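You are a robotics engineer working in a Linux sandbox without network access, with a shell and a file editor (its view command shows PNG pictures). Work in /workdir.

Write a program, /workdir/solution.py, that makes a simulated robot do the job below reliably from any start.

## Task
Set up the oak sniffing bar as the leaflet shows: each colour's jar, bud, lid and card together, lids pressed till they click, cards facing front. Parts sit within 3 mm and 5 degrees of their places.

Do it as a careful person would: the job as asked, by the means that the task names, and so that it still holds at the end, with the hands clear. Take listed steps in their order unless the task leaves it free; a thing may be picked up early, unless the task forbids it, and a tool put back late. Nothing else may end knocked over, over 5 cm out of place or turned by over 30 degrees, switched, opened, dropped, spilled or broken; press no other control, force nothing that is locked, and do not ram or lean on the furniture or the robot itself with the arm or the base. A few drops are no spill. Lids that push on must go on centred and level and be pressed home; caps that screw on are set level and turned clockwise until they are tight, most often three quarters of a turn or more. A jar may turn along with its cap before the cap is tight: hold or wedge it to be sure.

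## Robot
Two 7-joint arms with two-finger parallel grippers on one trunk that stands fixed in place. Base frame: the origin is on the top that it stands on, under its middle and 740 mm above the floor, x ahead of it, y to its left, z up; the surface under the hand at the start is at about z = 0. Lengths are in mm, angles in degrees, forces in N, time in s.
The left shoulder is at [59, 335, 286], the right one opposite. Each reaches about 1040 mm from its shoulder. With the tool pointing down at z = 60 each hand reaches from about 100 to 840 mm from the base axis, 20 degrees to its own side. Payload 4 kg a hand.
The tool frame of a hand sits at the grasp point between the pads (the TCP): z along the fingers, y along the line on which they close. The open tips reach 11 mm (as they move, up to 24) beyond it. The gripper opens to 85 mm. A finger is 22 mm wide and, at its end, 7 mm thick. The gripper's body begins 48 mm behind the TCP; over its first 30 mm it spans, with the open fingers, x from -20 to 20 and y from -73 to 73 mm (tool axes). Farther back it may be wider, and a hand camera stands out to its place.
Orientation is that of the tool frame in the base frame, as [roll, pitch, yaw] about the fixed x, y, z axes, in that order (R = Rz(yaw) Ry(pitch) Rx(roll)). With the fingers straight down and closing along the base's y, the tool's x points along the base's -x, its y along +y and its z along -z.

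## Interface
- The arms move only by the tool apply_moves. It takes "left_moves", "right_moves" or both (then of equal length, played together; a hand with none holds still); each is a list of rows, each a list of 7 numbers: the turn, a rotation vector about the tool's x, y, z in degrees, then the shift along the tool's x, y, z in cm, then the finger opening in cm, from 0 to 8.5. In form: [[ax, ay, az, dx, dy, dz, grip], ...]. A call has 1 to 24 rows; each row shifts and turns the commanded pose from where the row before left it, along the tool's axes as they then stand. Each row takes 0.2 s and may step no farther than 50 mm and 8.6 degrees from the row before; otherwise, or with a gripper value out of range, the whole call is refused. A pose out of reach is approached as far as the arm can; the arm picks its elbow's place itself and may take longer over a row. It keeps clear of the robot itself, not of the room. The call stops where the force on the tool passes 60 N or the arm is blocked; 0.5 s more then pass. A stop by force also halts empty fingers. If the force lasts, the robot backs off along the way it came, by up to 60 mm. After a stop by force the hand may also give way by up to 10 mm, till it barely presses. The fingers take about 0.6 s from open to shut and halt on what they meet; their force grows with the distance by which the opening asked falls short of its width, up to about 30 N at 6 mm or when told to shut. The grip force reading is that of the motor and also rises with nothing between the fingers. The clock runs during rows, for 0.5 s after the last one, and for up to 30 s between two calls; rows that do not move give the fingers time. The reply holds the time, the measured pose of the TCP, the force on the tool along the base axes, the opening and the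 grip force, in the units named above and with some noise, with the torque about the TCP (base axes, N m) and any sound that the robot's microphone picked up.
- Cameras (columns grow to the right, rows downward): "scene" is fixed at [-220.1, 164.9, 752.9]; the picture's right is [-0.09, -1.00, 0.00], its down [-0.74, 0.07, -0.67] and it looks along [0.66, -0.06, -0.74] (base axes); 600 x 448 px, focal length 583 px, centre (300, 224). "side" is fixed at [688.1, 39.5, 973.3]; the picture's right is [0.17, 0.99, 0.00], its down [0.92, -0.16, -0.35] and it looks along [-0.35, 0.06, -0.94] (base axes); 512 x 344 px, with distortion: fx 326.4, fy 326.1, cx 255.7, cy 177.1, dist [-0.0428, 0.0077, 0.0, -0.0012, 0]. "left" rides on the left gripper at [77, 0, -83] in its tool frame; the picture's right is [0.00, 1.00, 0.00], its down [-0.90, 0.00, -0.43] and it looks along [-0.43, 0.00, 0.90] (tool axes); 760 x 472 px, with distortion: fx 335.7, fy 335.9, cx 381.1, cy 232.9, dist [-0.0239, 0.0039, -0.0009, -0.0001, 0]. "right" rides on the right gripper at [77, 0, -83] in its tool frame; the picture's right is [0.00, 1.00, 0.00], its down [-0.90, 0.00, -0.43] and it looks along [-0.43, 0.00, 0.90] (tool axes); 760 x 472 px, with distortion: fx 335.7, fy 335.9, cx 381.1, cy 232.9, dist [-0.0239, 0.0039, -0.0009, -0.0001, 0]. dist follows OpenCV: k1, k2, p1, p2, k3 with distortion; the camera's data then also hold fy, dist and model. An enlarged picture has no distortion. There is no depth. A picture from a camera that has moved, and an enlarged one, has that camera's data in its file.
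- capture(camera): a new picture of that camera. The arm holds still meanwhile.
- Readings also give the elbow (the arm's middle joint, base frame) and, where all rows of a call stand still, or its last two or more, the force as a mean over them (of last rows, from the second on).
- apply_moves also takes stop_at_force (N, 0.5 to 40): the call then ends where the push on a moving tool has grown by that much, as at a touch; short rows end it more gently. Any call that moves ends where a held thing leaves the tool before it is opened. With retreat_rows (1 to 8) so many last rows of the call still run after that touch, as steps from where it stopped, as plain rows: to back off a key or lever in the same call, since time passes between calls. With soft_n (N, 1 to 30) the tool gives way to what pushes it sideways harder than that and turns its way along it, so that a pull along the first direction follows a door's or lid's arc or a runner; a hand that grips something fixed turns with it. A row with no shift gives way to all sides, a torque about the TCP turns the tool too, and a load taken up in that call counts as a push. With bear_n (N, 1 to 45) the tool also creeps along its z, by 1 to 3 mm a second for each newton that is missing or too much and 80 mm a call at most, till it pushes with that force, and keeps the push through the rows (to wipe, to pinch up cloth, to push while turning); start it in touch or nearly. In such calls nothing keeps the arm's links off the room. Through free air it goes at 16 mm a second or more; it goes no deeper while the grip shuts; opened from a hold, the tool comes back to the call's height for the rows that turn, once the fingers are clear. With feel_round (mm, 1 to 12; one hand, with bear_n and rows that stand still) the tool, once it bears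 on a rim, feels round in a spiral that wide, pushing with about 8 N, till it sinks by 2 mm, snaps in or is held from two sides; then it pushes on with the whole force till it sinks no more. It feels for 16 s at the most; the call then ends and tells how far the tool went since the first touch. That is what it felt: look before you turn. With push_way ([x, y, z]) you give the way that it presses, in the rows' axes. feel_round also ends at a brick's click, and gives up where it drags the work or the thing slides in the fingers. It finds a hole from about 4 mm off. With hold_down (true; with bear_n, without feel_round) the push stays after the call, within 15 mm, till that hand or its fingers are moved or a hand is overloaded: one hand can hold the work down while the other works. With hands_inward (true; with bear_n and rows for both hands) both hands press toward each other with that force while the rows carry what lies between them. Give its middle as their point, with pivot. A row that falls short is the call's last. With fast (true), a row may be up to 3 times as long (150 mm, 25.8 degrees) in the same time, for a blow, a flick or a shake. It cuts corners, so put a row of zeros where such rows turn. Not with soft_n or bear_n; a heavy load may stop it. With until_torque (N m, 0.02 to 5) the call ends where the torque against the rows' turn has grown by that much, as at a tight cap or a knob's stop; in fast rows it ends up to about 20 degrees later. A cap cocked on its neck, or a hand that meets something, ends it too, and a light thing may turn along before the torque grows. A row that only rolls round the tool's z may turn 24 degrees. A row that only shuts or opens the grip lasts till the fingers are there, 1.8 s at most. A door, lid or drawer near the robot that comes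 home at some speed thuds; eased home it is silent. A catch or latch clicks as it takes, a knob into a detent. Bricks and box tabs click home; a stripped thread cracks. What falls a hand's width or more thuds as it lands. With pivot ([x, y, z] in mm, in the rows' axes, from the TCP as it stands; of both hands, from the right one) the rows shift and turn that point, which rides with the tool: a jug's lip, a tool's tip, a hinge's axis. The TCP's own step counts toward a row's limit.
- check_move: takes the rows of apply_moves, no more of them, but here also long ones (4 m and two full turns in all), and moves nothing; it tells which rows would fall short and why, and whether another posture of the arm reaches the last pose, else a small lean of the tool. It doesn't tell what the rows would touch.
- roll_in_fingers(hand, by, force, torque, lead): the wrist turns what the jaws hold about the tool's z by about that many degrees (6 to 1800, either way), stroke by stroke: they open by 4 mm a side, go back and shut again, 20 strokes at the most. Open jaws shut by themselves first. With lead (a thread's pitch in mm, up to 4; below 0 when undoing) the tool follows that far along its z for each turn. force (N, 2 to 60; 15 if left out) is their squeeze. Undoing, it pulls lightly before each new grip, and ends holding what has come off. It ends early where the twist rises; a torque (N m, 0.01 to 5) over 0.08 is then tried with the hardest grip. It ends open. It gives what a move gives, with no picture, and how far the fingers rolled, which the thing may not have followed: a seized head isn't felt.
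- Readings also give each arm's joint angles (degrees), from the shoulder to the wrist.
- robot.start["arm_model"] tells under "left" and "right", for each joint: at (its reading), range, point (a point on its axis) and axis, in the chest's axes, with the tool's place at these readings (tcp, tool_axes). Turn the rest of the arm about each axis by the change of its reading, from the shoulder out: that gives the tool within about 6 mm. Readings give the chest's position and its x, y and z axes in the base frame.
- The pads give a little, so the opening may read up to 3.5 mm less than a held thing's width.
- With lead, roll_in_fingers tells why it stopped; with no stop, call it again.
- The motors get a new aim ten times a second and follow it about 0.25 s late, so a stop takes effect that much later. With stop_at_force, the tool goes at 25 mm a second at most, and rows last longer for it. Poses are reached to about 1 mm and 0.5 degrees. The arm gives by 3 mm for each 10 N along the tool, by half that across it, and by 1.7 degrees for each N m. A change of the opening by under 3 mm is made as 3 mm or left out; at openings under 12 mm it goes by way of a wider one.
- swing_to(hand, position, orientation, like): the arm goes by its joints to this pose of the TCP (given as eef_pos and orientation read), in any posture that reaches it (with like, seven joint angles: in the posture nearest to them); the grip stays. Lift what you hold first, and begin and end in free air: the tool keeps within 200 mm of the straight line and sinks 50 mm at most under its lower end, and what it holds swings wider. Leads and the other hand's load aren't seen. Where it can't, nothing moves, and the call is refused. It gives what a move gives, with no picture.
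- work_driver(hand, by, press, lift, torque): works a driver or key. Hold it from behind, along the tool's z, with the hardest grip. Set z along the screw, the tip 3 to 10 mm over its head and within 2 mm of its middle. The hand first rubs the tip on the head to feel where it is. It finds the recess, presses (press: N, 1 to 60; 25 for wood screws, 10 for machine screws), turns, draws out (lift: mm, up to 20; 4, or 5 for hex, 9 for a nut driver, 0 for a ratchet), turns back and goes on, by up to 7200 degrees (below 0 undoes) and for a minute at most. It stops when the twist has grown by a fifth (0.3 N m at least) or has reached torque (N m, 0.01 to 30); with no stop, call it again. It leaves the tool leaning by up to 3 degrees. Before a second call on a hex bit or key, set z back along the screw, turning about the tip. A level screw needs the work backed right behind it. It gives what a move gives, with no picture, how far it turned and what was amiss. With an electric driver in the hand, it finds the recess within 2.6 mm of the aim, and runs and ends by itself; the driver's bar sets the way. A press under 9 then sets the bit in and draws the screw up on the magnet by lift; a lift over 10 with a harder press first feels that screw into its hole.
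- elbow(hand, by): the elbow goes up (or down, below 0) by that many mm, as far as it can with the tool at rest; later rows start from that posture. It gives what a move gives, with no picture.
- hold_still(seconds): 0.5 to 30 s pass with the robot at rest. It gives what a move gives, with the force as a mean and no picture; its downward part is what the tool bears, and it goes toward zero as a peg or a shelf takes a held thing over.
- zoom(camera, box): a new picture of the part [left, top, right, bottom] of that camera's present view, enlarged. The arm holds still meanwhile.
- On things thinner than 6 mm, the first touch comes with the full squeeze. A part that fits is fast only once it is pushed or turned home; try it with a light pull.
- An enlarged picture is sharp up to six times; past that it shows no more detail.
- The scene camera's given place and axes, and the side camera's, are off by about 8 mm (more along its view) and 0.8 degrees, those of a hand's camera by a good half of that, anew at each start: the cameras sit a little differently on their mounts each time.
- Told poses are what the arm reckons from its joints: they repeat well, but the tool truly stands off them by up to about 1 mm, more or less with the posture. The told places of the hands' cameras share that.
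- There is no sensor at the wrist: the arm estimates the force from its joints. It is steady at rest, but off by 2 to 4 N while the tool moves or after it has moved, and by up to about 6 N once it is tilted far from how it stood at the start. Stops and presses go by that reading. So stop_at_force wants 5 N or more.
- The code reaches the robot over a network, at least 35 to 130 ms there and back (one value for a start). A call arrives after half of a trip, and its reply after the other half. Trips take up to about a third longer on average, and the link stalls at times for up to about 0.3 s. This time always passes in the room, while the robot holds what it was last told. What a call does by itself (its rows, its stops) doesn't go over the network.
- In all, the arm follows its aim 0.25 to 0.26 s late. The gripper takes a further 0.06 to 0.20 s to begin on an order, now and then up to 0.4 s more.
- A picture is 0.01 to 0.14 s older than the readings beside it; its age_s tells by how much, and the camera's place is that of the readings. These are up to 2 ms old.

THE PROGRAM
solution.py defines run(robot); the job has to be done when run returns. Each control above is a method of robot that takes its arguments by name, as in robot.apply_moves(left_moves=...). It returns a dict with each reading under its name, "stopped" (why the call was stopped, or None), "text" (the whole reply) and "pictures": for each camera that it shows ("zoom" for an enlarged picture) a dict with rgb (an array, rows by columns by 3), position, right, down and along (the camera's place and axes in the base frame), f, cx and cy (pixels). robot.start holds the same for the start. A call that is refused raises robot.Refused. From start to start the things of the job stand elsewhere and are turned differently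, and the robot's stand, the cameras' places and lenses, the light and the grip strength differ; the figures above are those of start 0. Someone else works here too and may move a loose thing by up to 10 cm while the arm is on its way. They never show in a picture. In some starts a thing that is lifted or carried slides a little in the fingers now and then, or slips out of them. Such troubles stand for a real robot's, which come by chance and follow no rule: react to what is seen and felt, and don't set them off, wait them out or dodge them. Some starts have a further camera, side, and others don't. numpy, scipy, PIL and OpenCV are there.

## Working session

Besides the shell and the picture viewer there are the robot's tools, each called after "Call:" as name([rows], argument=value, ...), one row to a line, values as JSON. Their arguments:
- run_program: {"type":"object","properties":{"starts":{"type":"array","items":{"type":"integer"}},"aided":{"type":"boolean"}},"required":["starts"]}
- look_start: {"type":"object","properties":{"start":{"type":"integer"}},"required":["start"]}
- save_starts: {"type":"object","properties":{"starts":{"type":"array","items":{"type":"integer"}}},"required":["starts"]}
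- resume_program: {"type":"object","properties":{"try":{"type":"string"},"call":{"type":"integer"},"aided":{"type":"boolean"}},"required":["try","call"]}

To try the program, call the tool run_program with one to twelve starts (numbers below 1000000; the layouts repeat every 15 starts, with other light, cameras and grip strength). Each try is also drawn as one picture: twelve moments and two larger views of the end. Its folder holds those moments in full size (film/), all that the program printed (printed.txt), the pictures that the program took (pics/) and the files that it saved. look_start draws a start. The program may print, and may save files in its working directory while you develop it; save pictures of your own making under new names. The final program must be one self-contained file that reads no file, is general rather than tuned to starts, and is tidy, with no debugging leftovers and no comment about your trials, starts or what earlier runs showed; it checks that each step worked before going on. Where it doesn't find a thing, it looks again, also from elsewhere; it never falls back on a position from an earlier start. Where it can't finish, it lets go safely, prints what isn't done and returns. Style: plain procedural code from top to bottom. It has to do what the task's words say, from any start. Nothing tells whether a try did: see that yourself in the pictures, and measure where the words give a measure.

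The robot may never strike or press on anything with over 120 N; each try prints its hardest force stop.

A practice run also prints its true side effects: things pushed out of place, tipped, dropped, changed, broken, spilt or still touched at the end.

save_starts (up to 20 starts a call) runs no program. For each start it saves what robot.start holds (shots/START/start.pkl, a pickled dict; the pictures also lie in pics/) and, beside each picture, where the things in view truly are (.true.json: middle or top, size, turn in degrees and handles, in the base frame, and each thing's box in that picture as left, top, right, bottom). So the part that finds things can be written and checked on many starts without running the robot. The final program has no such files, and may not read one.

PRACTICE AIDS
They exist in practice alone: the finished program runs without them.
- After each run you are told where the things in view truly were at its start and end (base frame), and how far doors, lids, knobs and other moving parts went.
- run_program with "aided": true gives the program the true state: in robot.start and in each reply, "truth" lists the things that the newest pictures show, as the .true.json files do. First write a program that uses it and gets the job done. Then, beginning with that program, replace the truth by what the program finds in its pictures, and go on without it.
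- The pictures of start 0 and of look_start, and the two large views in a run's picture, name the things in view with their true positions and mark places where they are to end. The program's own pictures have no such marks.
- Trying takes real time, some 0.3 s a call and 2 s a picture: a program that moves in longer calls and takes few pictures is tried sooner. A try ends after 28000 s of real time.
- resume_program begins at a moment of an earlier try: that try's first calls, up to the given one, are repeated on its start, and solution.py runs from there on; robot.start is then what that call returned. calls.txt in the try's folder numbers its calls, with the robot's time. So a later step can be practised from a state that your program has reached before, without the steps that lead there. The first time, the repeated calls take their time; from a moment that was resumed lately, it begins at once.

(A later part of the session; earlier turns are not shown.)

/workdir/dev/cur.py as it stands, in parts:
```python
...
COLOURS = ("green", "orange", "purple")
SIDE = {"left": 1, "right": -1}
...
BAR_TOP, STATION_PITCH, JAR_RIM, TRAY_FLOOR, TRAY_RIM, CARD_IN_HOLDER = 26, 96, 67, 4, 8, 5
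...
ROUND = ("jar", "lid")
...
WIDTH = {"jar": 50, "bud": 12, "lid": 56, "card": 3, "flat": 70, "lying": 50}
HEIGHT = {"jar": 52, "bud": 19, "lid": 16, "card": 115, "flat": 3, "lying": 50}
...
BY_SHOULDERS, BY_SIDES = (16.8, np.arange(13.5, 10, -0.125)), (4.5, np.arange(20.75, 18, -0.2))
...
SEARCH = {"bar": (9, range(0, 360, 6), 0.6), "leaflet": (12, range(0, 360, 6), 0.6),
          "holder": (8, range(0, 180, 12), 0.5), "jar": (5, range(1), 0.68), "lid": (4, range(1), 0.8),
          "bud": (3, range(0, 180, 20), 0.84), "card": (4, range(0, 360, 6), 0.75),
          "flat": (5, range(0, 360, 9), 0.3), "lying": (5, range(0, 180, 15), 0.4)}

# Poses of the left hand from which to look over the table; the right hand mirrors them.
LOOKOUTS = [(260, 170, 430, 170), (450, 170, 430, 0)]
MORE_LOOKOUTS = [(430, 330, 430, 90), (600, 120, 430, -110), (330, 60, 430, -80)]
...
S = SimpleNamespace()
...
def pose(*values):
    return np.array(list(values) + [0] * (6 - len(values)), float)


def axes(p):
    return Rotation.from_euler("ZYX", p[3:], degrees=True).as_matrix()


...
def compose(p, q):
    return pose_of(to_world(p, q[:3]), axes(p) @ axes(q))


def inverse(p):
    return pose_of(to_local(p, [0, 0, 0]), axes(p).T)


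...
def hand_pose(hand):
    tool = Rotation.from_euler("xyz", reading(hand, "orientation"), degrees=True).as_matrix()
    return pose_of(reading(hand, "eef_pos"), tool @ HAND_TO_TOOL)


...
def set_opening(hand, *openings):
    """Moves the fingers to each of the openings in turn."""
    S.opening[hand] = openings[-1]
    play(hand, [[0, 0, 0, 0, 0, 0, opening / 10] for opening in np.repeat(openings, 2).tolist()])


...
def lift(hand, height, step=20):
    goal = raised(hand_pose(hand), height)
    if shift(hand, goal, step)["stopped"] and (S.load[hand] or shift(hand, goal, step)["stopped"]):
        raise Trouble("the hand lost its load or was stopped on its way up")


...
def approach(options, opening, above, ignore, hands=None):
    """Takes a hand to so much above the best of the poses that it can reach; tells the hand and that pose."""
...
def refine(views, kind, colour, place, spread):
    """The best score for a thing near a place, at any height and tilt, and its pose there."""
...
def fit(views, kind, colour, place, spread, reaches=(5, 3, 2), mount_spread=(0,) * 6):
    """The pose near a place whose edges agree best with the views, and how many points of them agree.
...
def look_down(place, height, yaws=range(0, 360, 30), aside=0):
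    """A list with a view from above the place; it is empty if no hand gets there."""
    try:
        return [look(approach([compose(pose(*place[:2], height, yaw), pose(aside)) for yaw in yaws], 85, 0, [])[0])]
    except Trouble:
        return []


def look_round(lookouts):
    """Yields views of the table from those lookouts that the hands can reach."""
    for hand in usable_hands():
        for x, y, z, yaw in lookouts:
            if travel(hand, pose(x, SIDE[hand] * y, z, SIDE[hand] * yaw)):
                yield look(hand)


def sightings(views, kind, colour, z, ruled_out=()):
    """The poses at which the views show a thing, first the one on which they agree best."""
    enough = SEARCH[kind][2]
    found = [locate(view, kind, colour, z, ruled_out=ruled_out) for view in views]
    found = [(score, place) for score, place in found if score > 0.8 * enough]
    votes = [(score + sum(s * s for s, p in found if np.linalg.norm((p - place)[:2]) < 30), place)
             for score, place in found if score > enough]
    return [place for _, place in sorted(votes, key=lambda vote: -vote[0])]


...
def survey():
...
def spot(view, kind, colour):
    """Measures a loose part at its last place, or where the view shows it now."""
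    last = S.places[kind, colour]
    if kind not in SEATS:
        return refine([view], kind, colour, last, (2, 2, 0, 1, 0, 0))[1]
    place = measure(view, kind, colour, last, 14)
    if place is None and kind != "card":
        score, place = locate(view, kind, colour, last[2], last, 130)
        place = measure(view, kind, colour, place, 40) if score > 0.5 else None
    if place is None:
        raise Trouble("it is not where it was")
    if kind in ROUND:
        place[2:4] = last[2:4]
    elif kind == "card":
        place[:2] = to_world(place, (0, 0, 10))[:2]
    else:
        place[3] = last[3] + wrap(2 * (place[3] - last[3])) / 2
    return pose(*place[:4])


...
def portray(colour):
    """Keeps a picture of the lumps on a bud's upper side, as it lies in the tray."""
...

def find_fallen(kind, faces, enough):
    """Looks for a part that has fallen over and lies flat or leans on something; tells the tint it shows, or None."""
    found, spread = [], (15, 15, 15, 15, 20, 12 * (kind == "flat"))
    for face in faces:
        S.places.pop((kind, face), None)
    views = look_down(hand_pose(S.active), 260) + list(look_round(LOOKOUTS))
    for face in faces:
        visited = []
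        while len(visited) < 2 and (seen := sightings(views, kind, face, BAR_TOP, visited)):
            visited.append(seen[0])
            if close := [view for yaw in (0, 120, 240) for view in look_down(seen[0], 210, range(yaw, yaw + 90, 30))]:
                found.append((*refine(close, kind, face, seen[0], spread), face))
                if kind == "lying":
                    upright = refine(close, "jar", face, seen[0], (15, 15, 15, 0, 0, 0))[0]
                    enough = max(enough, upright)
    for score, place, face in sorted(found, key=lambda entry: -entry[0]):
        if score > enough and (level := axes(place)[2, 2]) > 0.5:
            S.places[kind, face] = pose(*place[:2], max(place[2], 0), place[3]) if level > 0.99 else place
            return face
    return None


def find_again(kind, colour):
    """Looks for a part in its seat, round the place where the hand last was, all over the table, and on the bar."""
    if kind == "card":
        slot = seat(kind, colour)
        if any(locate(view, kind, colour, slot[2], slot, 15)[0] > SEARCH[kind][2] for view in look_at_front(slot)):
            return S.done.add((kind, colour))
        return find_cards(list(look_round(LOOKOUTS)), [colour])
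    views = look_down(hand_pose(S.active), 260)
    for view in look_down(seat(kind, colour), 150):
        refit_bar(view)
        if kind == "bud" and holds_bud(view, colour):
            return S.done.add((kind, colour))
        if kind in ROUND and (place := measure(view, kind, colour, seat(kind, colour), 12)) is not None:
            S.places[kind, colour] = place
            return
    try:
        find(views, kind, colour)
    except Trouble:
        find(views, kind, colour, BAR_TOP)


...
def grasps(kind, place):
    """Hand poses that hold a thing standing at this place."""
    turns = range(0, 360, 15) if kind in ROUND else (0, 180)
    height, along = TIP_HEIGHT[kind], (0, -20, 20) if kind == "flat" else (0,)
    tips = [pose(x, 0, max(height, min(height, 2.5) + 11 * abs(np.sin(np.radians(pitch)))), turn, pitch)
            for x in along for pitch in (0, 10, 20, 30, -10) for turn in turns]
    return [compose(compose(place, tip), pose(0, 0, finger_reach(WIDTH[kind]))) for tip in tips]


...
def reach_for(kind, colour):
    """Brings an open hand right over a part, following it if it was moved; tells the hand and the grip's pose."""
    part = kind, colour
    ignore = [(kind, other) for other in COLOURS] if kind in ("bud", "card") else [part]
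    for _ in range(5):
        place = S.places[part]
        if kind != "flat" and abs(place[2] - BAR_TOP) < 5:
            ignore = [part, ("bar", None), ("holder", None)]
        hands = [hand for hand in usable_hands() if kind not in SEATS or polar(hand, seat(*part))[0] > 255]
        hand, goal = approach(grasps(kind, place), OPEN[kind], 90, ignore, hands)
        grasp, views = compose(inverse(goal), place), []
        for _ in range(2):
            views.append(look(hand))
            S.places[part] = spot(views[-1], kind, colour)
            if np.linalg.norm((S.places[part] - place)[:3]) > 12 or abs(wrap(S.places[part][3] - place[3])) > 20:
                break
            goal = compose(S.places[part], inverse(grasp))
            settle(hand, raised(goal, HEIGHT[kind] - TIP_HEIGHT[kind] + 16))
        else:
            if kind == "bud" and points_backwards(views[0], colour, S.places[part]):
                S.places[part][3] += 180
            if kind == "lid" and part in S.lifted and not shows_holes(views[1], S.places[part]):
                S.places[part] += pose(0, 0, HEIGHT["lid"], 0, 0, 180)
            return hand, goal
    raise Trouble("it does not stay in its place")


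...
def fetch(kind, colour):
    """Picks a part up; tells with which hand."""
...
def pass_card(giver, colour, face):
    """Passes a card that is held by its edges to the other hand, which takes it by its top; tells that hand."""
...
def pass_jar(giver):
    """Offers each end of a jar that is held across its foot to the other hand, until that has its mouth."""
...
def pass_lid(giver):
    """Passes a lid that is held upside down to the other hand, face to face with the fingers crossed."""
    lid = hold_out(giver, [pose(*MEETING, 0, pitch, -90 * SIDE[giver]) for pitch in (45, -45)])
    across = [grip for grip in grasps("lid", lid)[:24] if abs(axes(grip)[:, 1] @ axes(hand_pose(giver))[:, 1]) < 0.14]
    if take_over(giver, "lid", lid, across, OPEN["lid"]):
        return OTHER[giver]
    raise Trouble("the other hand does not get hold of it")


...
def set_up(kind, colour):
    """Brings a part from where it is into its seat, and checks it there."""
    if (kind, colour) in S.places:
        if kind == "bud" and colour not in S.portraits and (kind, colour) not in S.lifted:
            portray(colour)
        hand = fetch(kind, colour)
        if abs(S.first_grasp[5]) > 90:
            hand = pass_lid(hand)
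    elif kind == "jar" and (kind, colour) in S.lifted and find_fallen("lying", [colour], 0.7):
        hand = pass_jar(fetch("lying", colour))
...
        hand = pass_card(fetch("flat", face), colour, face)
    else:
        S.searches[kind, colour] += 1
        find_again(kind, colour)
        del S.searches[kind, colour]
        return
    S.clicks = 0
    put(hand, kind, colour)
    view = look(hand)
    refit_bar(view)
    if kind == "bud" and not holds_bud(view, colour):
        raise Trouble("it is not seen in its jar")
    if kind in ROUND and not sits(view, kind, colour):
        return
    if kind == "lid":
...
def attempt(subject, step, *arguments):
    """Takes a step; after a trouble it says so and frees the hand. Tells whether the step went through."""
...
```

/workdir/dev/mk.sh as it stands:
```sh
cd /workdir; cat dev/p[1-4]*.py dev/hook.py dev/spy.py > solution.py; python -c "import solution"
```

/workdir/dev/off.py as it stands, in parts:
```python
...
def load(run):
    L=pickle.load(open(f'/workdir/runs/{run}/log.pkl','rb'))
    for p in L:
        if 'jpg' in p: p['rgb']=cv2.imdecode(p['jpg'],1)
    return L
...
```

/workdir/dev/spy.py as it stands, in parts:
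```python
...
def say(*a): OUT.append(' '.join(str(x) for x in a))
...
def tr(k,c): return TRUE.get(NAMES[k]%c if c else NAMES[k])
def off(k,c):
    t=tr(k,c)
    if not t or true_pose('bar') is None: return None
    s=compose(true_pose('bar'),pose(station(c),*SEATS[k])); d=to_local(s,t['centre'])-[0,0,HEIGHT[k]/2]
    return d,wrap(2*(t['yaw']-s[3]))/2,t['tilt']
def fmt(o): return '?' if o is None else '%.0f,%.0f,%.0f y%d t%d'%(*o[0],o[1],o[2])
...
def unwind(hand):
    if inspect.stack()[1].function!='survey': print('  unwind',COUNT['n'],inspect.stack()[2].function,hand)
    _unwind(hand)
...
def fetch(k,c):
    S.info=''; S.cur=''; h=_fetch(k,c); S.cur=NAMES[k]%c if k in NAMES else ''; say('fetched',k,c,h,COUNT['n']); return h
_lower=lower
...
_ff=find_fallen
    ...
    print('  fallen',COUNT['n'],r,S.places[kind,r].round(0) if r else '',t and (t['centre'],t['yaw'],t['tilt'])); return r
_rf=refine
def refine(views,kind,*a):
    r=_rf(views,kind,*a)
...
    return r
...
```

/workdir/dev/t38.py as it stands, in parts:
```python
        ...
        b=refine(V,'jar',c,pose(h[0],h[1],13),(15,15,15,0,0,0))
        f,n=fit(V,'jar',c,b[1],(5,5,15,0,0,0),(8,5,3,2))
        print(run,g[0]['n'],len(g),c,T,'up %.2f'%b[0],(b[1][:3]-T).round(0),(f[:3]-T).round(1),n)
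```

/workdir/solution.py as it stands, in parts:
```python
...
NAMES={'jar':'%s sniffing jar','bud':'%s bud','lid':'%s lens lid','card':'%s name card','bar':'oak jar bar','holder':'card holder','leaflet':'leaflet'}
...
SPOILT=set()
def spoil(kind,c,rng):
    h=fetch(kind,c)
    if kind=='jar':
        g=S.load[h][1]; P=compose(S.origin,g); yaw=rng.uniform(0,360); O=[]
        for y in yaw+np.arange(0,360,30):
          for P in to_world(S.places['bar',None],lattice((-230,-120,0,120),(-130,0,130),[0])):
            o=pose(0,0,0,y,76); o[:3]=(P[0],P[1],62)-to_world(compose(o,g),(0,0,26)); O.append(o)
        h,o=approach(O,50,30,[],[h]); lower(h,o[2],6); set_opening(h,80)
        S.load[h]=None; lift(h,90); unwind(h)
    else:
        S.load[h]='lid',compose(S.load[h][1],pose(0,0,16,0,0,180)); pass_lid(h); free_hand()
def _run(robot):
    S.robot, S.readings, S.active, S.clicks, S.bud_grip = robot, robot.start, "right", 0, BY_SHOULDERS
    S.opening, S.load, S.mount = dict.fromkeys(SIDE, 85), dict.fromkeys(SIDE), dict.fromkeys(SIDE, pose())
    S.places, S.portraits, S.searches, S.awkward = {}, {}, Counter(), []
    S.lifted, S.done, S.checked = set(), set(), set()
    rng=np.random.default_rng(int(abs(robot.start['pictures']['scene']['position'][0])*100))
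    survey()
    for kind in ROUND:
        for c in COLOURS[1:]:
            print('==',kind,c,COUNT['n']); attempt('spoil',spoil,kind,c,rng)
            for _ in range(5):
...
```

```bash
cd /workdir; python3 - <<'E'
def sub(f,a,b):
    s=open(f).read(); assert s.count(a)==1,(f,a,s.count(a)); open(f,'w').write(s.replace(a,b))
f='dev/p3d_look.py'; s=open(f).read()
a=s.index('def find_fallen'); b=s.index('def find_again')
s=s[:a]+'''def resting(views, kind, colour, place):
    """The pose of a fallen part: level if it is nearly so; if it is round and leans, then about its own y."""
    if kind in ROUND:
        place = fit(views, kind, colour, place, (5, 5, 15, 0, 4, 4), (8, 5, 3, 2))[0]
        x, y, z = axes(place)[:, 2]
        place = pose(*place[:3], *np.degrees([np.arctan2(y, x), np.arctan2(np.hypot(x, y), z)]))
    return pose(*place[:2], max(place[2], 0), place[3]) if axes(place)[2, 2] > 0.99 else place


def find_fallen(kind, colour):
    """Looks for a part that has left the fingers, however it stands, lies or leans; tells as what it is found."""
    guises = {"jar": [("jar", colour), ("lying", colour)], "lid": [("lid", colour)],
              "card": [("flat", colour), ("flat", "bright")]}[kind]
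    for guise in guises:
        S.places.pop(guise, None)
    views = look_down(hand_pose(S.active), 260) + list(look_round(LOOKOUTS + MORE_LOOKOUTS * (kind in ROUND)))
    found = []
    for guise in guises:
        visited, spread = [], (15, 15, 15, *TUMBLE[guise[0]])
        while len(visited) < 2 and (seen := sightings(views, *guise, BAR_TOP, visited, 0.4)):
            visited.append(seen[0])
            if close := [view for yaw in (0, 120, 240) for view in look_down(seen[0], 210, range(yaw, yaw + 90, 30))]:
                found.append((*refine(close, *guise, seen[0], spread), guise, close))
    for score, place, guise, close in sorted(found, key=lambda entry: -entry[0]):
        if score > 0.65 and axes(place)[2, 2] > 0.5:
            S.places[guise] = resting(close, *guise, place)
            return guise
    return None


'''+s[b:]
open(f,'w').write(s)
sub(f,'''def sightings(views, kind, colour, z, ruled_out=()):''','''def sightings(views, kind, colour, z, ruled_out=(), enough=1):''')
sub(f,'''    enough = SEARCH[kind][2]
''','''    enough = min(enough, SEARCH[kind][2])
''')
sub(f,'''        place[2:4] = last[2:4]
    elif kind == "card":''','''        return pose(*place[:2], *last[2:])
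    if kind == "card":''')
sub('dev/p1_head.py','''# Poses of the left hand from''','''# How widely the search for a fallen part varies its yaw, pitch and roll.
TUMBLE = {"jar": (0, 0, 0), "lying": (15, 20, 0), "lid": (0, 15, 15), "flat": (15, 20, 12)}

# Poses of the left hand from''')
f='dev/p4_steps.py'
sub(f,'''    turns = range(0, 360, 15) if kind in ROUND else (0, 180)
    height''','''    turns = range(0, 360, 15) if kind in ROUND and place[4] < 5 else (0, 180)
    height''')
sub(f,'''S.places[part] += pose(0, 0, HEIGHT["lid"], 0, 0, 180)''','''S.places[part] = compose(S.places[part], pose(0, 0, HEIGHT["lid"], 0, 0, 180))''')
sub(f,'''    across = [grip for grip in grasps("lid", lid)[:24] if abs(axes(grip)[:, 1] @ axes(hand_pose(giver))[:, 1]) < 0.14]
''','''    grips = [compose(lid, grip) for grip in grasps("lid", pose())[:24]]
    across = [grip for grip in grips if abs(axes(grip)[:, 1] @ axes(hand_pose(giver))[:, 1]) < 0.14]
''')
sub(f,'''    if (kind, colour) in S.places:
        if kind == "bud" and colour not in S.portraits and (kind, colour) not in S.lifted:
            portray(colour)
        hand = fetch(kind, colour)
        if abs(S.first_grasp[5]) > 90:
            hand = pass_lid(hand)
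    elif kind == "jar" and (kind, colour) in S.lifted and find_fallen("lying", [colour], 0.7):
        hand = pass_jar(fetch("lying", colour))
    elif kind == "card" and (kind, colour) in S.lifted and (face := find_fallen("flat", [colour, "bright"], 0.65)):
        hand = pass_card(fetch("flat", face), colour, face)
    else:
        S.searches[kind, colour] += 1
        find_again(kind, colour)
        del S.searches[kind, colour]
        return
''','''    guise = (kind, colour) if (kind, colour) in S.places else None
    if guise is None and kind != "bud" and (kind, colour) in S.lifted:
        guise = find_fallen(kind, colour)
    if guise is None:
        S.searches[kind, colour] += 1
        find_again(kind, colour)
        del S.searches[kind, colour]
        return
    if kind == "bud" and colour not in S.portraits and (kind, colour) not in S.lifted:
        portray(colour)
    hand = fetch(*guise)
    if guise[0] == "flat":
        hand = pass_card(hand, colour, guise[1])
    elif guise[0] == "lying":
        hand = pass_jar(hand)
    elif abs(S.first_grasp[5]) > 90:
        hand = pass_lid(hand)
''')
f='dev/spy.py'; s=open(f).read(); a=s.index('def find_fallen'); b=s.index('_rf=refine')
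s=s[:a]+'''def find_fallen(kind,c):
    S.sc=''; r=_ff(kind,c); t=tr(kind,c)
    print('  fallen',COUNT['n'],S.sc,r and r[0],S.places[r].round(0).astype(int).tolist() if r else '',t and (np.array(t['centre']).astype(int).tolist(),t['tilt'])); return r
_sh=shows_holes
def shows_holes(v,p):
    r=_sh(v,p); say('holes',COUNT['n'],r); return r
'''+s[b:]
s=s.replace("if kind in('lying','jar') and len(views)>1: print('   refine',kind,'%.2f'%r[0],r[1].round(0))","if len(views)>1: S.sc+='%s%d '%(kind[:2],100*r[0])")
s=s.replace("    if inspect.stack()[1].function!='survey': print('  unwind'","    if inspect.stack()[1].function!='survey': say('  unwind'")
s=s.replace("S.cur=NAMES[k]%c if k in NAMES else ''","S.cur=NAMES[{'lying':'jar','flat':'card'}.get(k,k)]%c")
open(f,'w').write(s)
open('dev/x22.py','w').write('''
def spoil(kind,c,rng):
    h=fetch(kind,c); g=S.load[h][1]
    P=compose(S.places['bar',None],pose(rng.uniform(-190,150),rng.choice([-1,1])*rng.uniform(20,95),88 if kind!='card' else 110))
    h,o=approach([compose(P+pose(0,0,0,t),inverse(g)) for t in range(0,360,30)],WIDTH[kind],0,[],[h])
    set_opening(h,WIDTH[kind]+8); S.load[h]=None; lift(h,60)
def _run(robot):
    S.robot, S.readings, S.active, S.clicks, S.bud_grip = robot, robot.start, "right", 0, BY_SHOULDERS
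    S.opening, S.load, S.mount = dict.fromkeys(SIDE, 85), dict.fromkeys(SIDE), dict.fromkeys(SIDE, pose())
    S.places, S.portraits, S.searches, S.awkward = {}, {}, Counter(), []
    S.lifted, S.done, S.checked = set(), set(), set()
    rng=np.random.default_rng(int(abs(robot.start['pictures']['scene']['position'][0])*100))
    survey()
    for kind,cs in (('jar',COLOURS),('lid',COLOURS),('card',COLOURS[:1])):
        for c in cs:
            if kind=='lid' and ('jar',c) not in S.done: continue
            print('==',kind,c,COUNT['n']); attempt('spoil',spoil,kind,c,rng)
            for _ in range(4):
                if (kind,c) not in S.done and not attempt(f"{c} {kind}", set_up, kind, c): S.places.pop((kind,c),None)
            print('   ->',(kind,c) in S.done,fmt(off(kind,c)))
''')
E
sh dev/mk.sh; cat dev/x22.py >> solution.py; python3 -c "import solution"; cat dev/p[1-4]*.py > dev/cur.py; sed -i "s/f,n=fit(V,'jar',c,b\[1\],(5,5,15,0,0,0),(8,5,3,2))/f,n=fit(V,'jar',c,b[1],(5,5,15,0,4,4),(8,5,3,2))/; s/(f\[:3\]-T).round(1),n)/(f[:3]-T).round(1),f[4:],n)/" dev/t38.py; python3 dev/t38.py; python3 -m pyflakes dev/cur.py
```

```text
117_start13 128 3 orange [ 356. -123.   15.] up 0.94 [-2.  0. 14.] [-1.2 -0.5 -1.9] [-0.06 -0.76] 112
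117_start13 213 3 orange [ 356. -123.   15.] up 0.95 [-2.  0. 12.] [-0.8 -0.4 -2. ] [-0.3  -0.55] 107
117_start13 307 3 orange [ 356. -123.   15.] up 0.94 [-2. -1. 17.] [-0.8 -0.3 -2.1] [-0.2  -0.33] 114
117_start13 467 3 orange [ 356. -123.   15.] up 0.92 [-1.  2.  7.] [-0.6  0.5 -3.1] [-0.33 -0.06] 110
117_start13 562 3 orange [ 356. -123.   15.] up 0.92 [-0. -0. 14.] [ 0.3  0.2 -2.3] [-0.32  0.27] 108
117_start13 607 3 orange [ 356. -123.   15.] up 0.92 [  1.   3. -24.] [ 0.7  0.6 -3.1] [-0.43  0.45] 115
117_start3 245 3 purple [292. 248.   0.] up 0.86 [-3. -5. -5.] [ 0.8  0.9 -4.2] [-0.52 -0.22] 138
117_start9 240 3 purple [342. 190.   0.] up 0.82 [-1. -4. -6.] [-1.5  0.6 -4.2] [-0.37 -0.27] 131
115_start7 124 3 orange [404. 321.   0.] up 0.96 [ 1. -6. -1.] [ 1.4 -0.7 -2.7] [-0.11 -0.3 ] 136
115_start12 125 3 orange [144.  76.   0.] up 0.88 [-4. -5. -7.] [-0.8  0.6 -3.3] [-0.53  0.03] 134
115_start12 229 3 orange [149.  74.   0.] up 0.93 [ 3. -1.  5.] [-0.3 -0.8 -3.8] [-0.41 -0.67] 126
115_start12 321 3 orange [151.  72.   0.] up 0.89 [-1. -5. -5.] [-0.8  0.7 -2.6] [-1.48  2.55] 120
115_start12 417 3 orange [149.  73.   0.] up 0.93 [ 3. -0.  6.] [ 0.1  0.2 -3.3] [-0.38 -0.78] 122
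115_start12 516 3 orange [153.  72.   0.] up 0.89 [-1. -6. -4.] [-0.2  0.6 -2.1] [-1.59  2.98] 124
115_start12 622 3 purple [118. -54.   0.] up 0.91 [6. 1. 0.] [-0.  -0.  -3.3] [-0.57  0.52] 131
115_start12 663 3 purple [118. -54.   0.] up 0.92 [ 4. -1. -3.] [-0.3  0.5 -2.5] [-0.53  0.51] 134
115_start12 721 3 purple [118. -54.   0.] up 0.93 [ 2. -0.  7.] [-0.5  0.2 -4.1] [-0.55  0.53] 121
115_start12 763 3 purple [118. -54.   0.] up 0.86 [0. 4. 2.] [-0.4 -0.3 -2. ] [-0.74  0.4 ] 146
python3.13: No module named pyflakes
```

Call:
run_program(starts=[1,5,8,13], aided=true)

```text
start 1: the program ran to its end; ended at 1799 s after 1128 calls; force stops 0; side effects: none; picture: runs/118_start1/film.png
truly, at the start (base frame, mm): oak jar bar middle [340.0, -18.0, 14.0], turned -20.0 degrees; green sniffing jar middle [48.0, 102.0, 26.0], turned -55.0 degrees; green bud middle [416.0, -390.0, 14.0], turned 56.0 degrees; green name card middle [544.0, -236.0, 63.0], turned -75.0 degrees; orange sniffing jar middle [146.0, 86.0, 26.0], turned -26.0 degrees; orange bud middle [328.0, -351.0, 14.0], turned 70.0 degrees; orange name card middle [580.0, -227.0, 63.0], turned -75.0 degrees; purple sniffing jar middle [130.0, -114.0, 26.0], turned -61.0 degrees; purple bud middle [372.0, -371.0, 14.0], turned 84.0 degrees; purple name card middle [507.0, -246.0, 63.0], turned -75.0 degrees; green lens lid middle [205.0, 165.0, 8.0], turned -62.0 degrees; orange lens lid middle [112.0, 182.0, 8.0], turned -45.0 degrees; purple lens lid middle [184.0, 311.0, 8.0], turned -40.0 degrees; leaflet middle [510.0, 179.0, 133.0], turned -50.0 degrees; card holder middle [542.0, -237.0, 13.0], turned -75.0 degrees; sample tray middle [372.0, -371.0, 4.0], turned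 -24.0 degrees
truly, at the end (base frame, mm): oak jar bar middle [340.0, -18.0, 14.0], turned -20.0 degrees; green sniffing jar middle [247.0, 7.0, 41.0], turned -17.0 degrees; green bud middle [416.0, -390.0, 14.0], turned 56.0 degrees; green name card middle [660.0, -141.0, 35.0], turned -9.0 degrees; orange sniffing jar middle [338.0, -26.0, 41.0], turned -7.0 degrees; orange bud middle [328.0, -351.0, 14.0], turned 70.0 degrees; orange name card middle [581.0, -227.0, 63.0], turned -75.0 degrees; purple sniffing jar middle [429.0, -58.0, 41.0], turned -89.0 degrees; purple bud middle [372.0, -371.0, 14.0], turned 84.0 degrees; purple name card middle [507.0, -246.0, 63.0], turned -75.0 degrees; green lens lid middle [247.0, 7.0, 69.0], turned -133.0 degrees; orange lens lid middle [338.0, -26.0, 69.0], turned -21.0 degrees; purple lens lid middle [429.0, -58.0, 69.0], turned -158.0 degrees; card holder middle [543.0, -237.0, 13.0], turned -75.0 degrees; leaflet middle [510.0, 179.0, 133.0], turned -50.0 degrees; sample tray middle [372.0, -371.0, 4.0], turned -24.0 degrees
== jar green 79
  fallen 151 ja82 ly67  jar [210, -73, 0, -169, 0, 0] ([209, -74, 26], 0)
   -> True 0,-0,-0 y3 t0
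== jar orange 169
  fallen 265 ja87 ja41 ly65 ly62  jar [440, 2, 26, -102, 0, 0] ([440, 0, 53], 0)
   -> True -0,0,-0 y12 t0
== jar purple 289
  MOVED 306 green lens lid by 17 z8 t0
  fallen 368 ja67 ly88  lying [245, 186, 2, 27, 0, 0] ([260, 193, 25], 90)
  take_over 383 397 right jar True
   -> True 1,2,-0 y-69 t0
== lid green 410
  heard 429 thud
  fallen 484 li97  lid [149, 10, 1, 114, 0, 0] ([148, 9, 8], 0)
   -> True 0,-0,0 y67 t0
== lid orange 524
  fallen 592 li100  lid [203, -71, 0, -47, 0, 0] ([202, -72, 8], 0)
   -> True 1,-0,0 y-1 t0
== lid purple 623
  fallen 710 li99  lid [391, 65, 3, -43, 0, 0] ([390, 64, 8], 180)
Trouble with the purple lid: it is not where it was
   at 714
  fallen 768 li99  lid [390, 64, 3, 3, 9, 0] ([390, 64, 8], 180)
Trouble with the purple lid: no hand finds a clear way there
   at 768
  fallen 825 li99  lid [391, 64, 3, -28, 0, 0] ([390, 64, 8], 180)
Trouble with the purple lid: it is not where it was
   at 829
  fallen 886 li100  lid [390, 64, 2, 60, 0, 0] ([390, 64, 8], 180)
  take_over 915 929 right lid True
   -> True 1,2,0 y41 t0
== card green 953
  fallen 1010 fl37  None  ([660, -141, 35], 90)
Trouble with the green card: it is not where it was
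   at 1052
  fallen 1085 fl34  None  ([660, -141, 35], 90)
Trouble with the green card: it is not where it was
   at 1127
   -> False 439,-48,-38 y11 t90

1128 1798.9

start 5: the program ran to its end; ended at 1607 s after 1096 calls; force stops 0; side effects: none; picture: runs/118_start5/film.png
truly, at the start (base frame, mm): oak jar bar middle [322.0, -47.0, 14.0], turned -56.0 degrees; green sniffing jar middle [20.0, 129.0, 26.0], turned -65.0 degrees; green bud middle [326.0, -326.0, 14.0], turned 74.0 degrees; green name card middle [527.0, -223.0, 63.0], turned -58.0 degrees; orange sniffing jar middle [172.0, 96.0, 26.0], turned -53.0 degrees; orange bud middle [231.0, -316.0, 14.0], turned 88.0 degrees; orange name card middle [560.0, -203.0, 63.0], turned -58.0 degrees; purple sniffing jar middle [72.0, -127.0, 26.0], turned -48.0 degrees; purple bud middle [279.0, -321.0, 14.0], turned 102.0 degrees; purple name card middle [495.0, -244.0, 63.0], turned -58.0 degrees; green lens lid middle [258.0, 179.0, 8.0], turned -44.0 degrees; orange lens lid middle [86.0, 202.0, 8.0], turned -66.0 degrees; purple lens lid middle [178.0, 244.0, 8.0], turned -28.0 degrees; card holder middle [526.0, -224.0, 13.0], turned -58.0 degrees; sample tray middle [279.0, -321.0, 4.0], turned -6.0 degrees; leaflet middle [606.0, 100.0, 133.0], turned -47.0 degrees
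truly, at the end (base frame, mm): oak jar bar middle [322.0, -47.0, 14.0], turned -56.0 degrees; green sniffing jar middle [262.0, 28.0, 41.0], turned -24.0 degrees; green bud middle [326.0, -326.0, 14.0], turned 74.0 degrees; green name card middle [304.0, 57.0, 73.0], turned -56.0 degrees; orange sniffing jar middle [316.0, -53.0, 41.0], turned -112.0 degrees; orange bud middle [231.0, -316.0, 14.0], turned 88.0 degrees; orange name card middle [559.0, -204.0, 63.0], turned -58.0 degrees; purple sniffing jar middle [370.0, -130.0, 41.0], turned 121.0 degrees; purple bud middle [279.0, -321.0, 14.0], turned 102.0 degrees; purple name card middle [494.0, -244.0, 63.0], turned -58.0 degrees; green lens lid middle [262.0, 28.0, 69.0], turned -29.0 degrees; orange lens lid middle [316.0, -53.0, 69.0], turned 18.0 degrees; purple lens lid middle [370.0, -130.0, 69.0], turned 46.0 degrees; leaflet middle [606.0, 100.0, 133.0], turned -47.0 degrees; card holder middle [526.0, -224.0, 13.0], turned -58.0 degrees; sample tray middle [279.0, -321.0, 4.0], turned -6.0 degrees
== jar green 79
  fallen 167 ja87 ly65 ly54  jar [325, -91, 22, -19, 0, 0] ([327, -92, 53], 0)
Trouble with the green jar: it is not where it was
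   at 173
  fallen 250 ja85 ly66 ly60  jar [326, -92, 22, 13, 0, 0] ([327, -92, 53], 0)
   -> True 1,-1,0 y33 t0
== jar orange 272
  fallen 356 ja66 ly92 ly55  lying [433, -24, 1, 35, 0, 0] ([447, -15, 25], 90)
  take_over 382 393 left jar True
   -> True 1,0,0 y-56 t0
== jar purple 405
  fallen 491 ja88 ly65 ly45  jar [368, 47, 0, 178, 0, 0] ([369, 47, 26], 0)
   -> True 1,2,0 y-6 t0
== lid green 520
  fallen 591 li96  lid [182, 45, 16, 162, 34, 0] ([179, 46, 22], 34)
  MOVED 597 green lens lid by 84 z8 t0
Trouble with the green lid: it is not where it was
   at 597
  fallen 654 li100  lid [96, 59, 0, -54, 0, 0] ([97, 58, 8], 0)
   -> True 1,-0,0 y28 t0
== lid orange 685
  fallen 764 li96  lid [372, -53, 27, -73, 0, 0] ([373, -54, 35], 0)
   -> True 2,-0,0 y74 t0
== lid purple 796
  fallen 874 li100  lid [236, -59, 13, -142, 27, 0] ([233, -62, 22], 143)
  take_over 889 904 left lid True
  blocked 948 lid 10.4
  blocked 951 lid 9.3
  blocked 954 lid 8.1
   -> True -0,1,0 y-78 t0
== card green 985
  fallen 1026 fl90  flat [228, -72, 16, 265, 11, 13] ([228, -74, 19], 79)
  MOVED 1048 green name card by 404 z385 t135
  take_over 1063 1072 left card True
  MOVED 1075 green name card by 270 z128 t0
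  MOVED 1081 green name card by 35 z93 t1
  MOVED 1091 green name card by 19 z73 t1
   -> True -0,1,0 y0 t1
g3 
1096 1607.0

start 8: the program ran to its end; ended at 1547 s after 1006 calls; force stops 0; side effects: none; picture: runs/118_start8/film.png
truly, at the start (base frame, mm): oak jar bar middle [292.0, -77.0, 14.0], turned -37.0 degrees; green sniffing jar middle [2.0, 148.0, 26.0], turned -65.0 degrees; green bud middle [388.0, -388.0, 14.0], turned 32.0 degrees; green name card middle [525.0, -196.0, 63.0], turned -51.0 degrees; orange sniffing jar middle [144.0, 124.0, 26.0], turned -32.0 degrees; orange bud middle [324.0, -317.0, 14.0], turned 46.0 degrees; orange name card middle [554.0, -172.0, 63.0], turned -51.0 degrees; purple sniffing jar middle [37.0, -88.0, 26.0], turned -38.0 degrees; purple bud middle [356.0, -353.0, 14.0], turned 60.0 degrees; purple name card middle [495.0, -219.0, 63.0], turned -51.0 degrees; green lens lid middle [234.0, 192.0, 8.0], turned -53.0 degrees; orange lens lid middle [64.0, 91.0, 8.0], turned -52.0 degrees; purple lens lid middle [75.0, 203.0, 8.0], turned -27.0 degrees; leaflet middle [520.0, 172.0, 133.0], turned -51.0 degrees; sample tray middle [356.0, -353.0, 4.0], turned -48.0 degrees; card holder middle [524.0, -196.0, 13.0], turned -51.0 degrees
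truly, at the end (base frame, mm): oak jar bar middle [292.0, -77.0, 14.0], turned -37.0 degrees; green sniffing jar middle [210.0, -26.0, 41.0], turned -70.0 degrees; green bud middle [388.0, -388.0, 14.0], turned 32.0 degrees; green name card middle [241.0, 15.0, 73.0], turned -37.0 degrees; orange sniffing jar middle [287.0, -85.0, 41.0], turned -30.0 degrees; orange bud middle [324.0, -317.0, 14.0], turned 46.0 degrees; orange name card middle [553.0, -173.0, 63.0], turned -52.0 degrees; purple sniffing jar middle [364.0, -141.0, 41.0], turned -46.0 degrees; purple bud middle [356.0, -353.0, 14.0], turned 60.0 degrees; purple name card middle [494.0, -220.0, 63.0], turned -52.0 degrees; green lens lid middle [210.0, -26.0, 69.0], turned -31.0 degrees; orange lens lid middle [287.0, -85.0, 69.0], turned -58.0 degrees; purple lens lid middle [364.0, -141.0, 69.0], turned -21.0 degrees; leaflet middle [520.0, 172.0, 133.0], turned -51.0 degrees; card holder middle [524.0, -197.0, 13.0], turned -52.0 degrees; sample tray middle [356.0, -353.0, 4.0], turned -48.0 degrees
== jar green 79
  fallen 166 ja89 ly57 ly50  jar [187, 34, 25, -36, 0, 0] ([190, 33, 53], 0)
   -> True 1,-0,0 y-33 t0
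== jar orange 190
  fallen 285 ja64 ja40 ly91 ly55  lying [389, 91, 0, 51, 0, 0] ([399, 103, 25], 90)
  !! stopped 299 stopped in row 22 (left hand): the held thing left the tool; the comma
  heard 299 thud
Trouble with the orange jar: stopped in row 22 (left hand): the held thing left the tool; the commanded pose is now the measured one
   at 299
  fallen 381 ja82 ja41 ly66 ly59  jar [388, 50, 0, 81, 0, 0] ([388, 51, 26], 0)
   -> True -1,-1,0 y7 t0
== jar purple 410
  fallen 487 ja74 ly70  jar [372, -183, 25, 138, 0, 0] ([372, -183, 53], 0)
   -> True -1,-0,0 y-9 t0
== lid green 510
  fallen 574 li99  lid [122, -130, 2, -53, 8, 0] ([164, -62, 95], 0)
  take_over 600 621 left lid True
   -> True -0,-1,0 y6 t0
== lid orange 645
  fallen 714 li96  lid [354, -194, 28, -72, 0, 0] ([356, -193, 35], 0)
   -> True 0,-1,0 y-21 t0
== lid purple 750
  fallen 821 li99  lid [206, -174, 2, -79, 0, 0] ([207, -175, 8], 180)
  take_over 858 879 left lid True
   -> True 0,0,0 y16 t0
== card green 896
  fallen 943 fl100  flat [295, 32, 17, 83, 14, 10] ([296, 33, 20], 76)
  MOVED 963 green name card by 373 z382 t136
  take_over 973 984 left card True
  MOVED 987 green name card by 290 z128 t0
  MOVED 993 green name card by 35 z93 t0
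  MOVED 1001 green name card by 20 z73 t1
   -> True -0,1,0 y0 t1
g3 
1006 1547.2

start 13: the program ran to its end; ended at 1934 s after 1292 calls; force stops 0; side effects: none; picture: runs/118_start13/film.png
truly, at the start (base frame, mm): oak jar bar middle [296.0, -48.0, 14.0], turned -46.0 degrees; green sniffing jar middle [-10.0, 119.0, 26.0], turned -48.0 degrees; green bud middle [370.0, -366.0, 14.0], turned 49.0 degrees; green name card middle [643.0, -150.0, 63.0], turned -77.0 degrees; orange sniffing jar middle [154.0, 133.0, 26.0], turned -36.0 degrees; orange bud middle [288.0, -317.0, 14.0], turned 63.0 degrees; orange name card middle [680.0, -141.0, 63.0], turned -77.0 degrees; purple sniffing jar middle [120.0, -36.0, 26.0], turned -35.0 degrees; purple bud middle [329.0, -341.0, 14.0], turned 77.0 degrees; purple name card middle [606.0, -158.0, 63.0], turned -77.0 degrees; green lens lid middle [261.0, 213.0, 8.0], turned -49.0 degrees; orange lens lid middle [73.0, 225.0, 8.0], turned -50.0 degrees; purple lens lid middle [173.0, 267.0, 8.0], turned -31.0 degrees; leaflet middle [462.0, 225.0, 133.0], turned -47.0 degrees; sample tray middle [329.0, -341.0, 4.0], turned -31.0 degrees; card holder middle [642.0, -150.0, 13.0], turned -77.0 degrees
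truly, at the end (base frame, mm): oak jar bar middle [296.0, -48.0, 14.0], turned -46.0 degrees; green sniffing jar middle [224.0, 16.0, 41.0], turned -104.0 degrees; green bud middle [370.0, -366.0, 14.0], turned 49.0 degrees; green name card middle [263.0, 53.0, 72.0], turned -46.0 degrees; orange sniffing jar middle [290.0, -54.0, 41.0], turned -117.0 degrees; orange bud middle [288.0, -317.0, 14.0], turned 63.0 degrees; orange name card middle [679.0, -141.0, 63.0], turned -77.0 degrees; purple sniffing jar middle [356.0, -123.0, 41.0], turned 3.0 degrees; purple bud middle [329.0, -341.0, 14.0], turned 77.0 degrees; purple name card middle [605.0, -158.0, 63.0], turned -77.0 degrees; green lens lid middle [224.0, 16.0, 69.0], turned 131.0 degrees; orange lens lid middle [290.0, -54.0, 69.0], turned 111.0 degrees; purple lens lid middle [356.0, -123.0, 69.0], turned -147.0 degrees; leaflet middle [462.0, 225.0, 133.0], turned -47.0 degrees
== jar green 79
  heard 92 thud
Trouble with the green jar: the arm fell short of its goal
   at 130
Trouble with the green jar: the arm fell short of its goal
   at 147
  fallen 232 ja89 ja49 ly72 ly56  jar [300, 80, 0, -173, 0, 0] ([300, 81, 26], 0)
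   -> True -0,2,-0 y-57 t0
== jar orange 270
  fallen 365 ja90 ja44 ly68 ly55  jar [368, -74, 25, 124, 0, 0] ([369, -73, 53], 0)
   -> True 0,1,-0 y-71 t0
== jar purple 386
  fallen 488 ja68 ja43 ly88 ly45  lying [266, -232, 3, 63, 0, 0] ([258, -248, 25], 90)
  take_over 505 512 left jar False
  take_over 519 530 left jar True
   -> True 0,-2,-0 y49 t0
== lid green 556
  fallen 621 li100  lid [408, -121, 27, -123, 0, 0] ([409, -120, 35], 0)
   -> True -0,1,-0 y-3 t0
== lid orange 654
  fallen 740 li100  lid [353, 42, 3, -79, 10, 0] ([353, 40, 10], 175)
Trouble with the orange lid: no hand finds a clear way there
   at 740
  fallen 799 li99  lid [353, 40, 2, 53, 0, 0] ([353, 40, 10], 175)
  take_over 824 841 right lid True
   -> True 0,-0,-0 y-23 t0
== lid purple 858
  fallen 939 li99  lid [219, 91, 21, 123, 45, 0] ([218, 96, 25], 46)
   -> True 0,-0,-0 y79 t0
== card green 979
  fallen 1039 fl108 fl19  flat [478, -182, 0, 134, 0, 0] ([480, -182, 2], 90)
  take_over 1057 1070 right card True
Trouble with the green card: it does not stay upright
   at 1291
   -> True 0,4,-1 y0 t5
gggggggggggggggg
1292 1933.7
```

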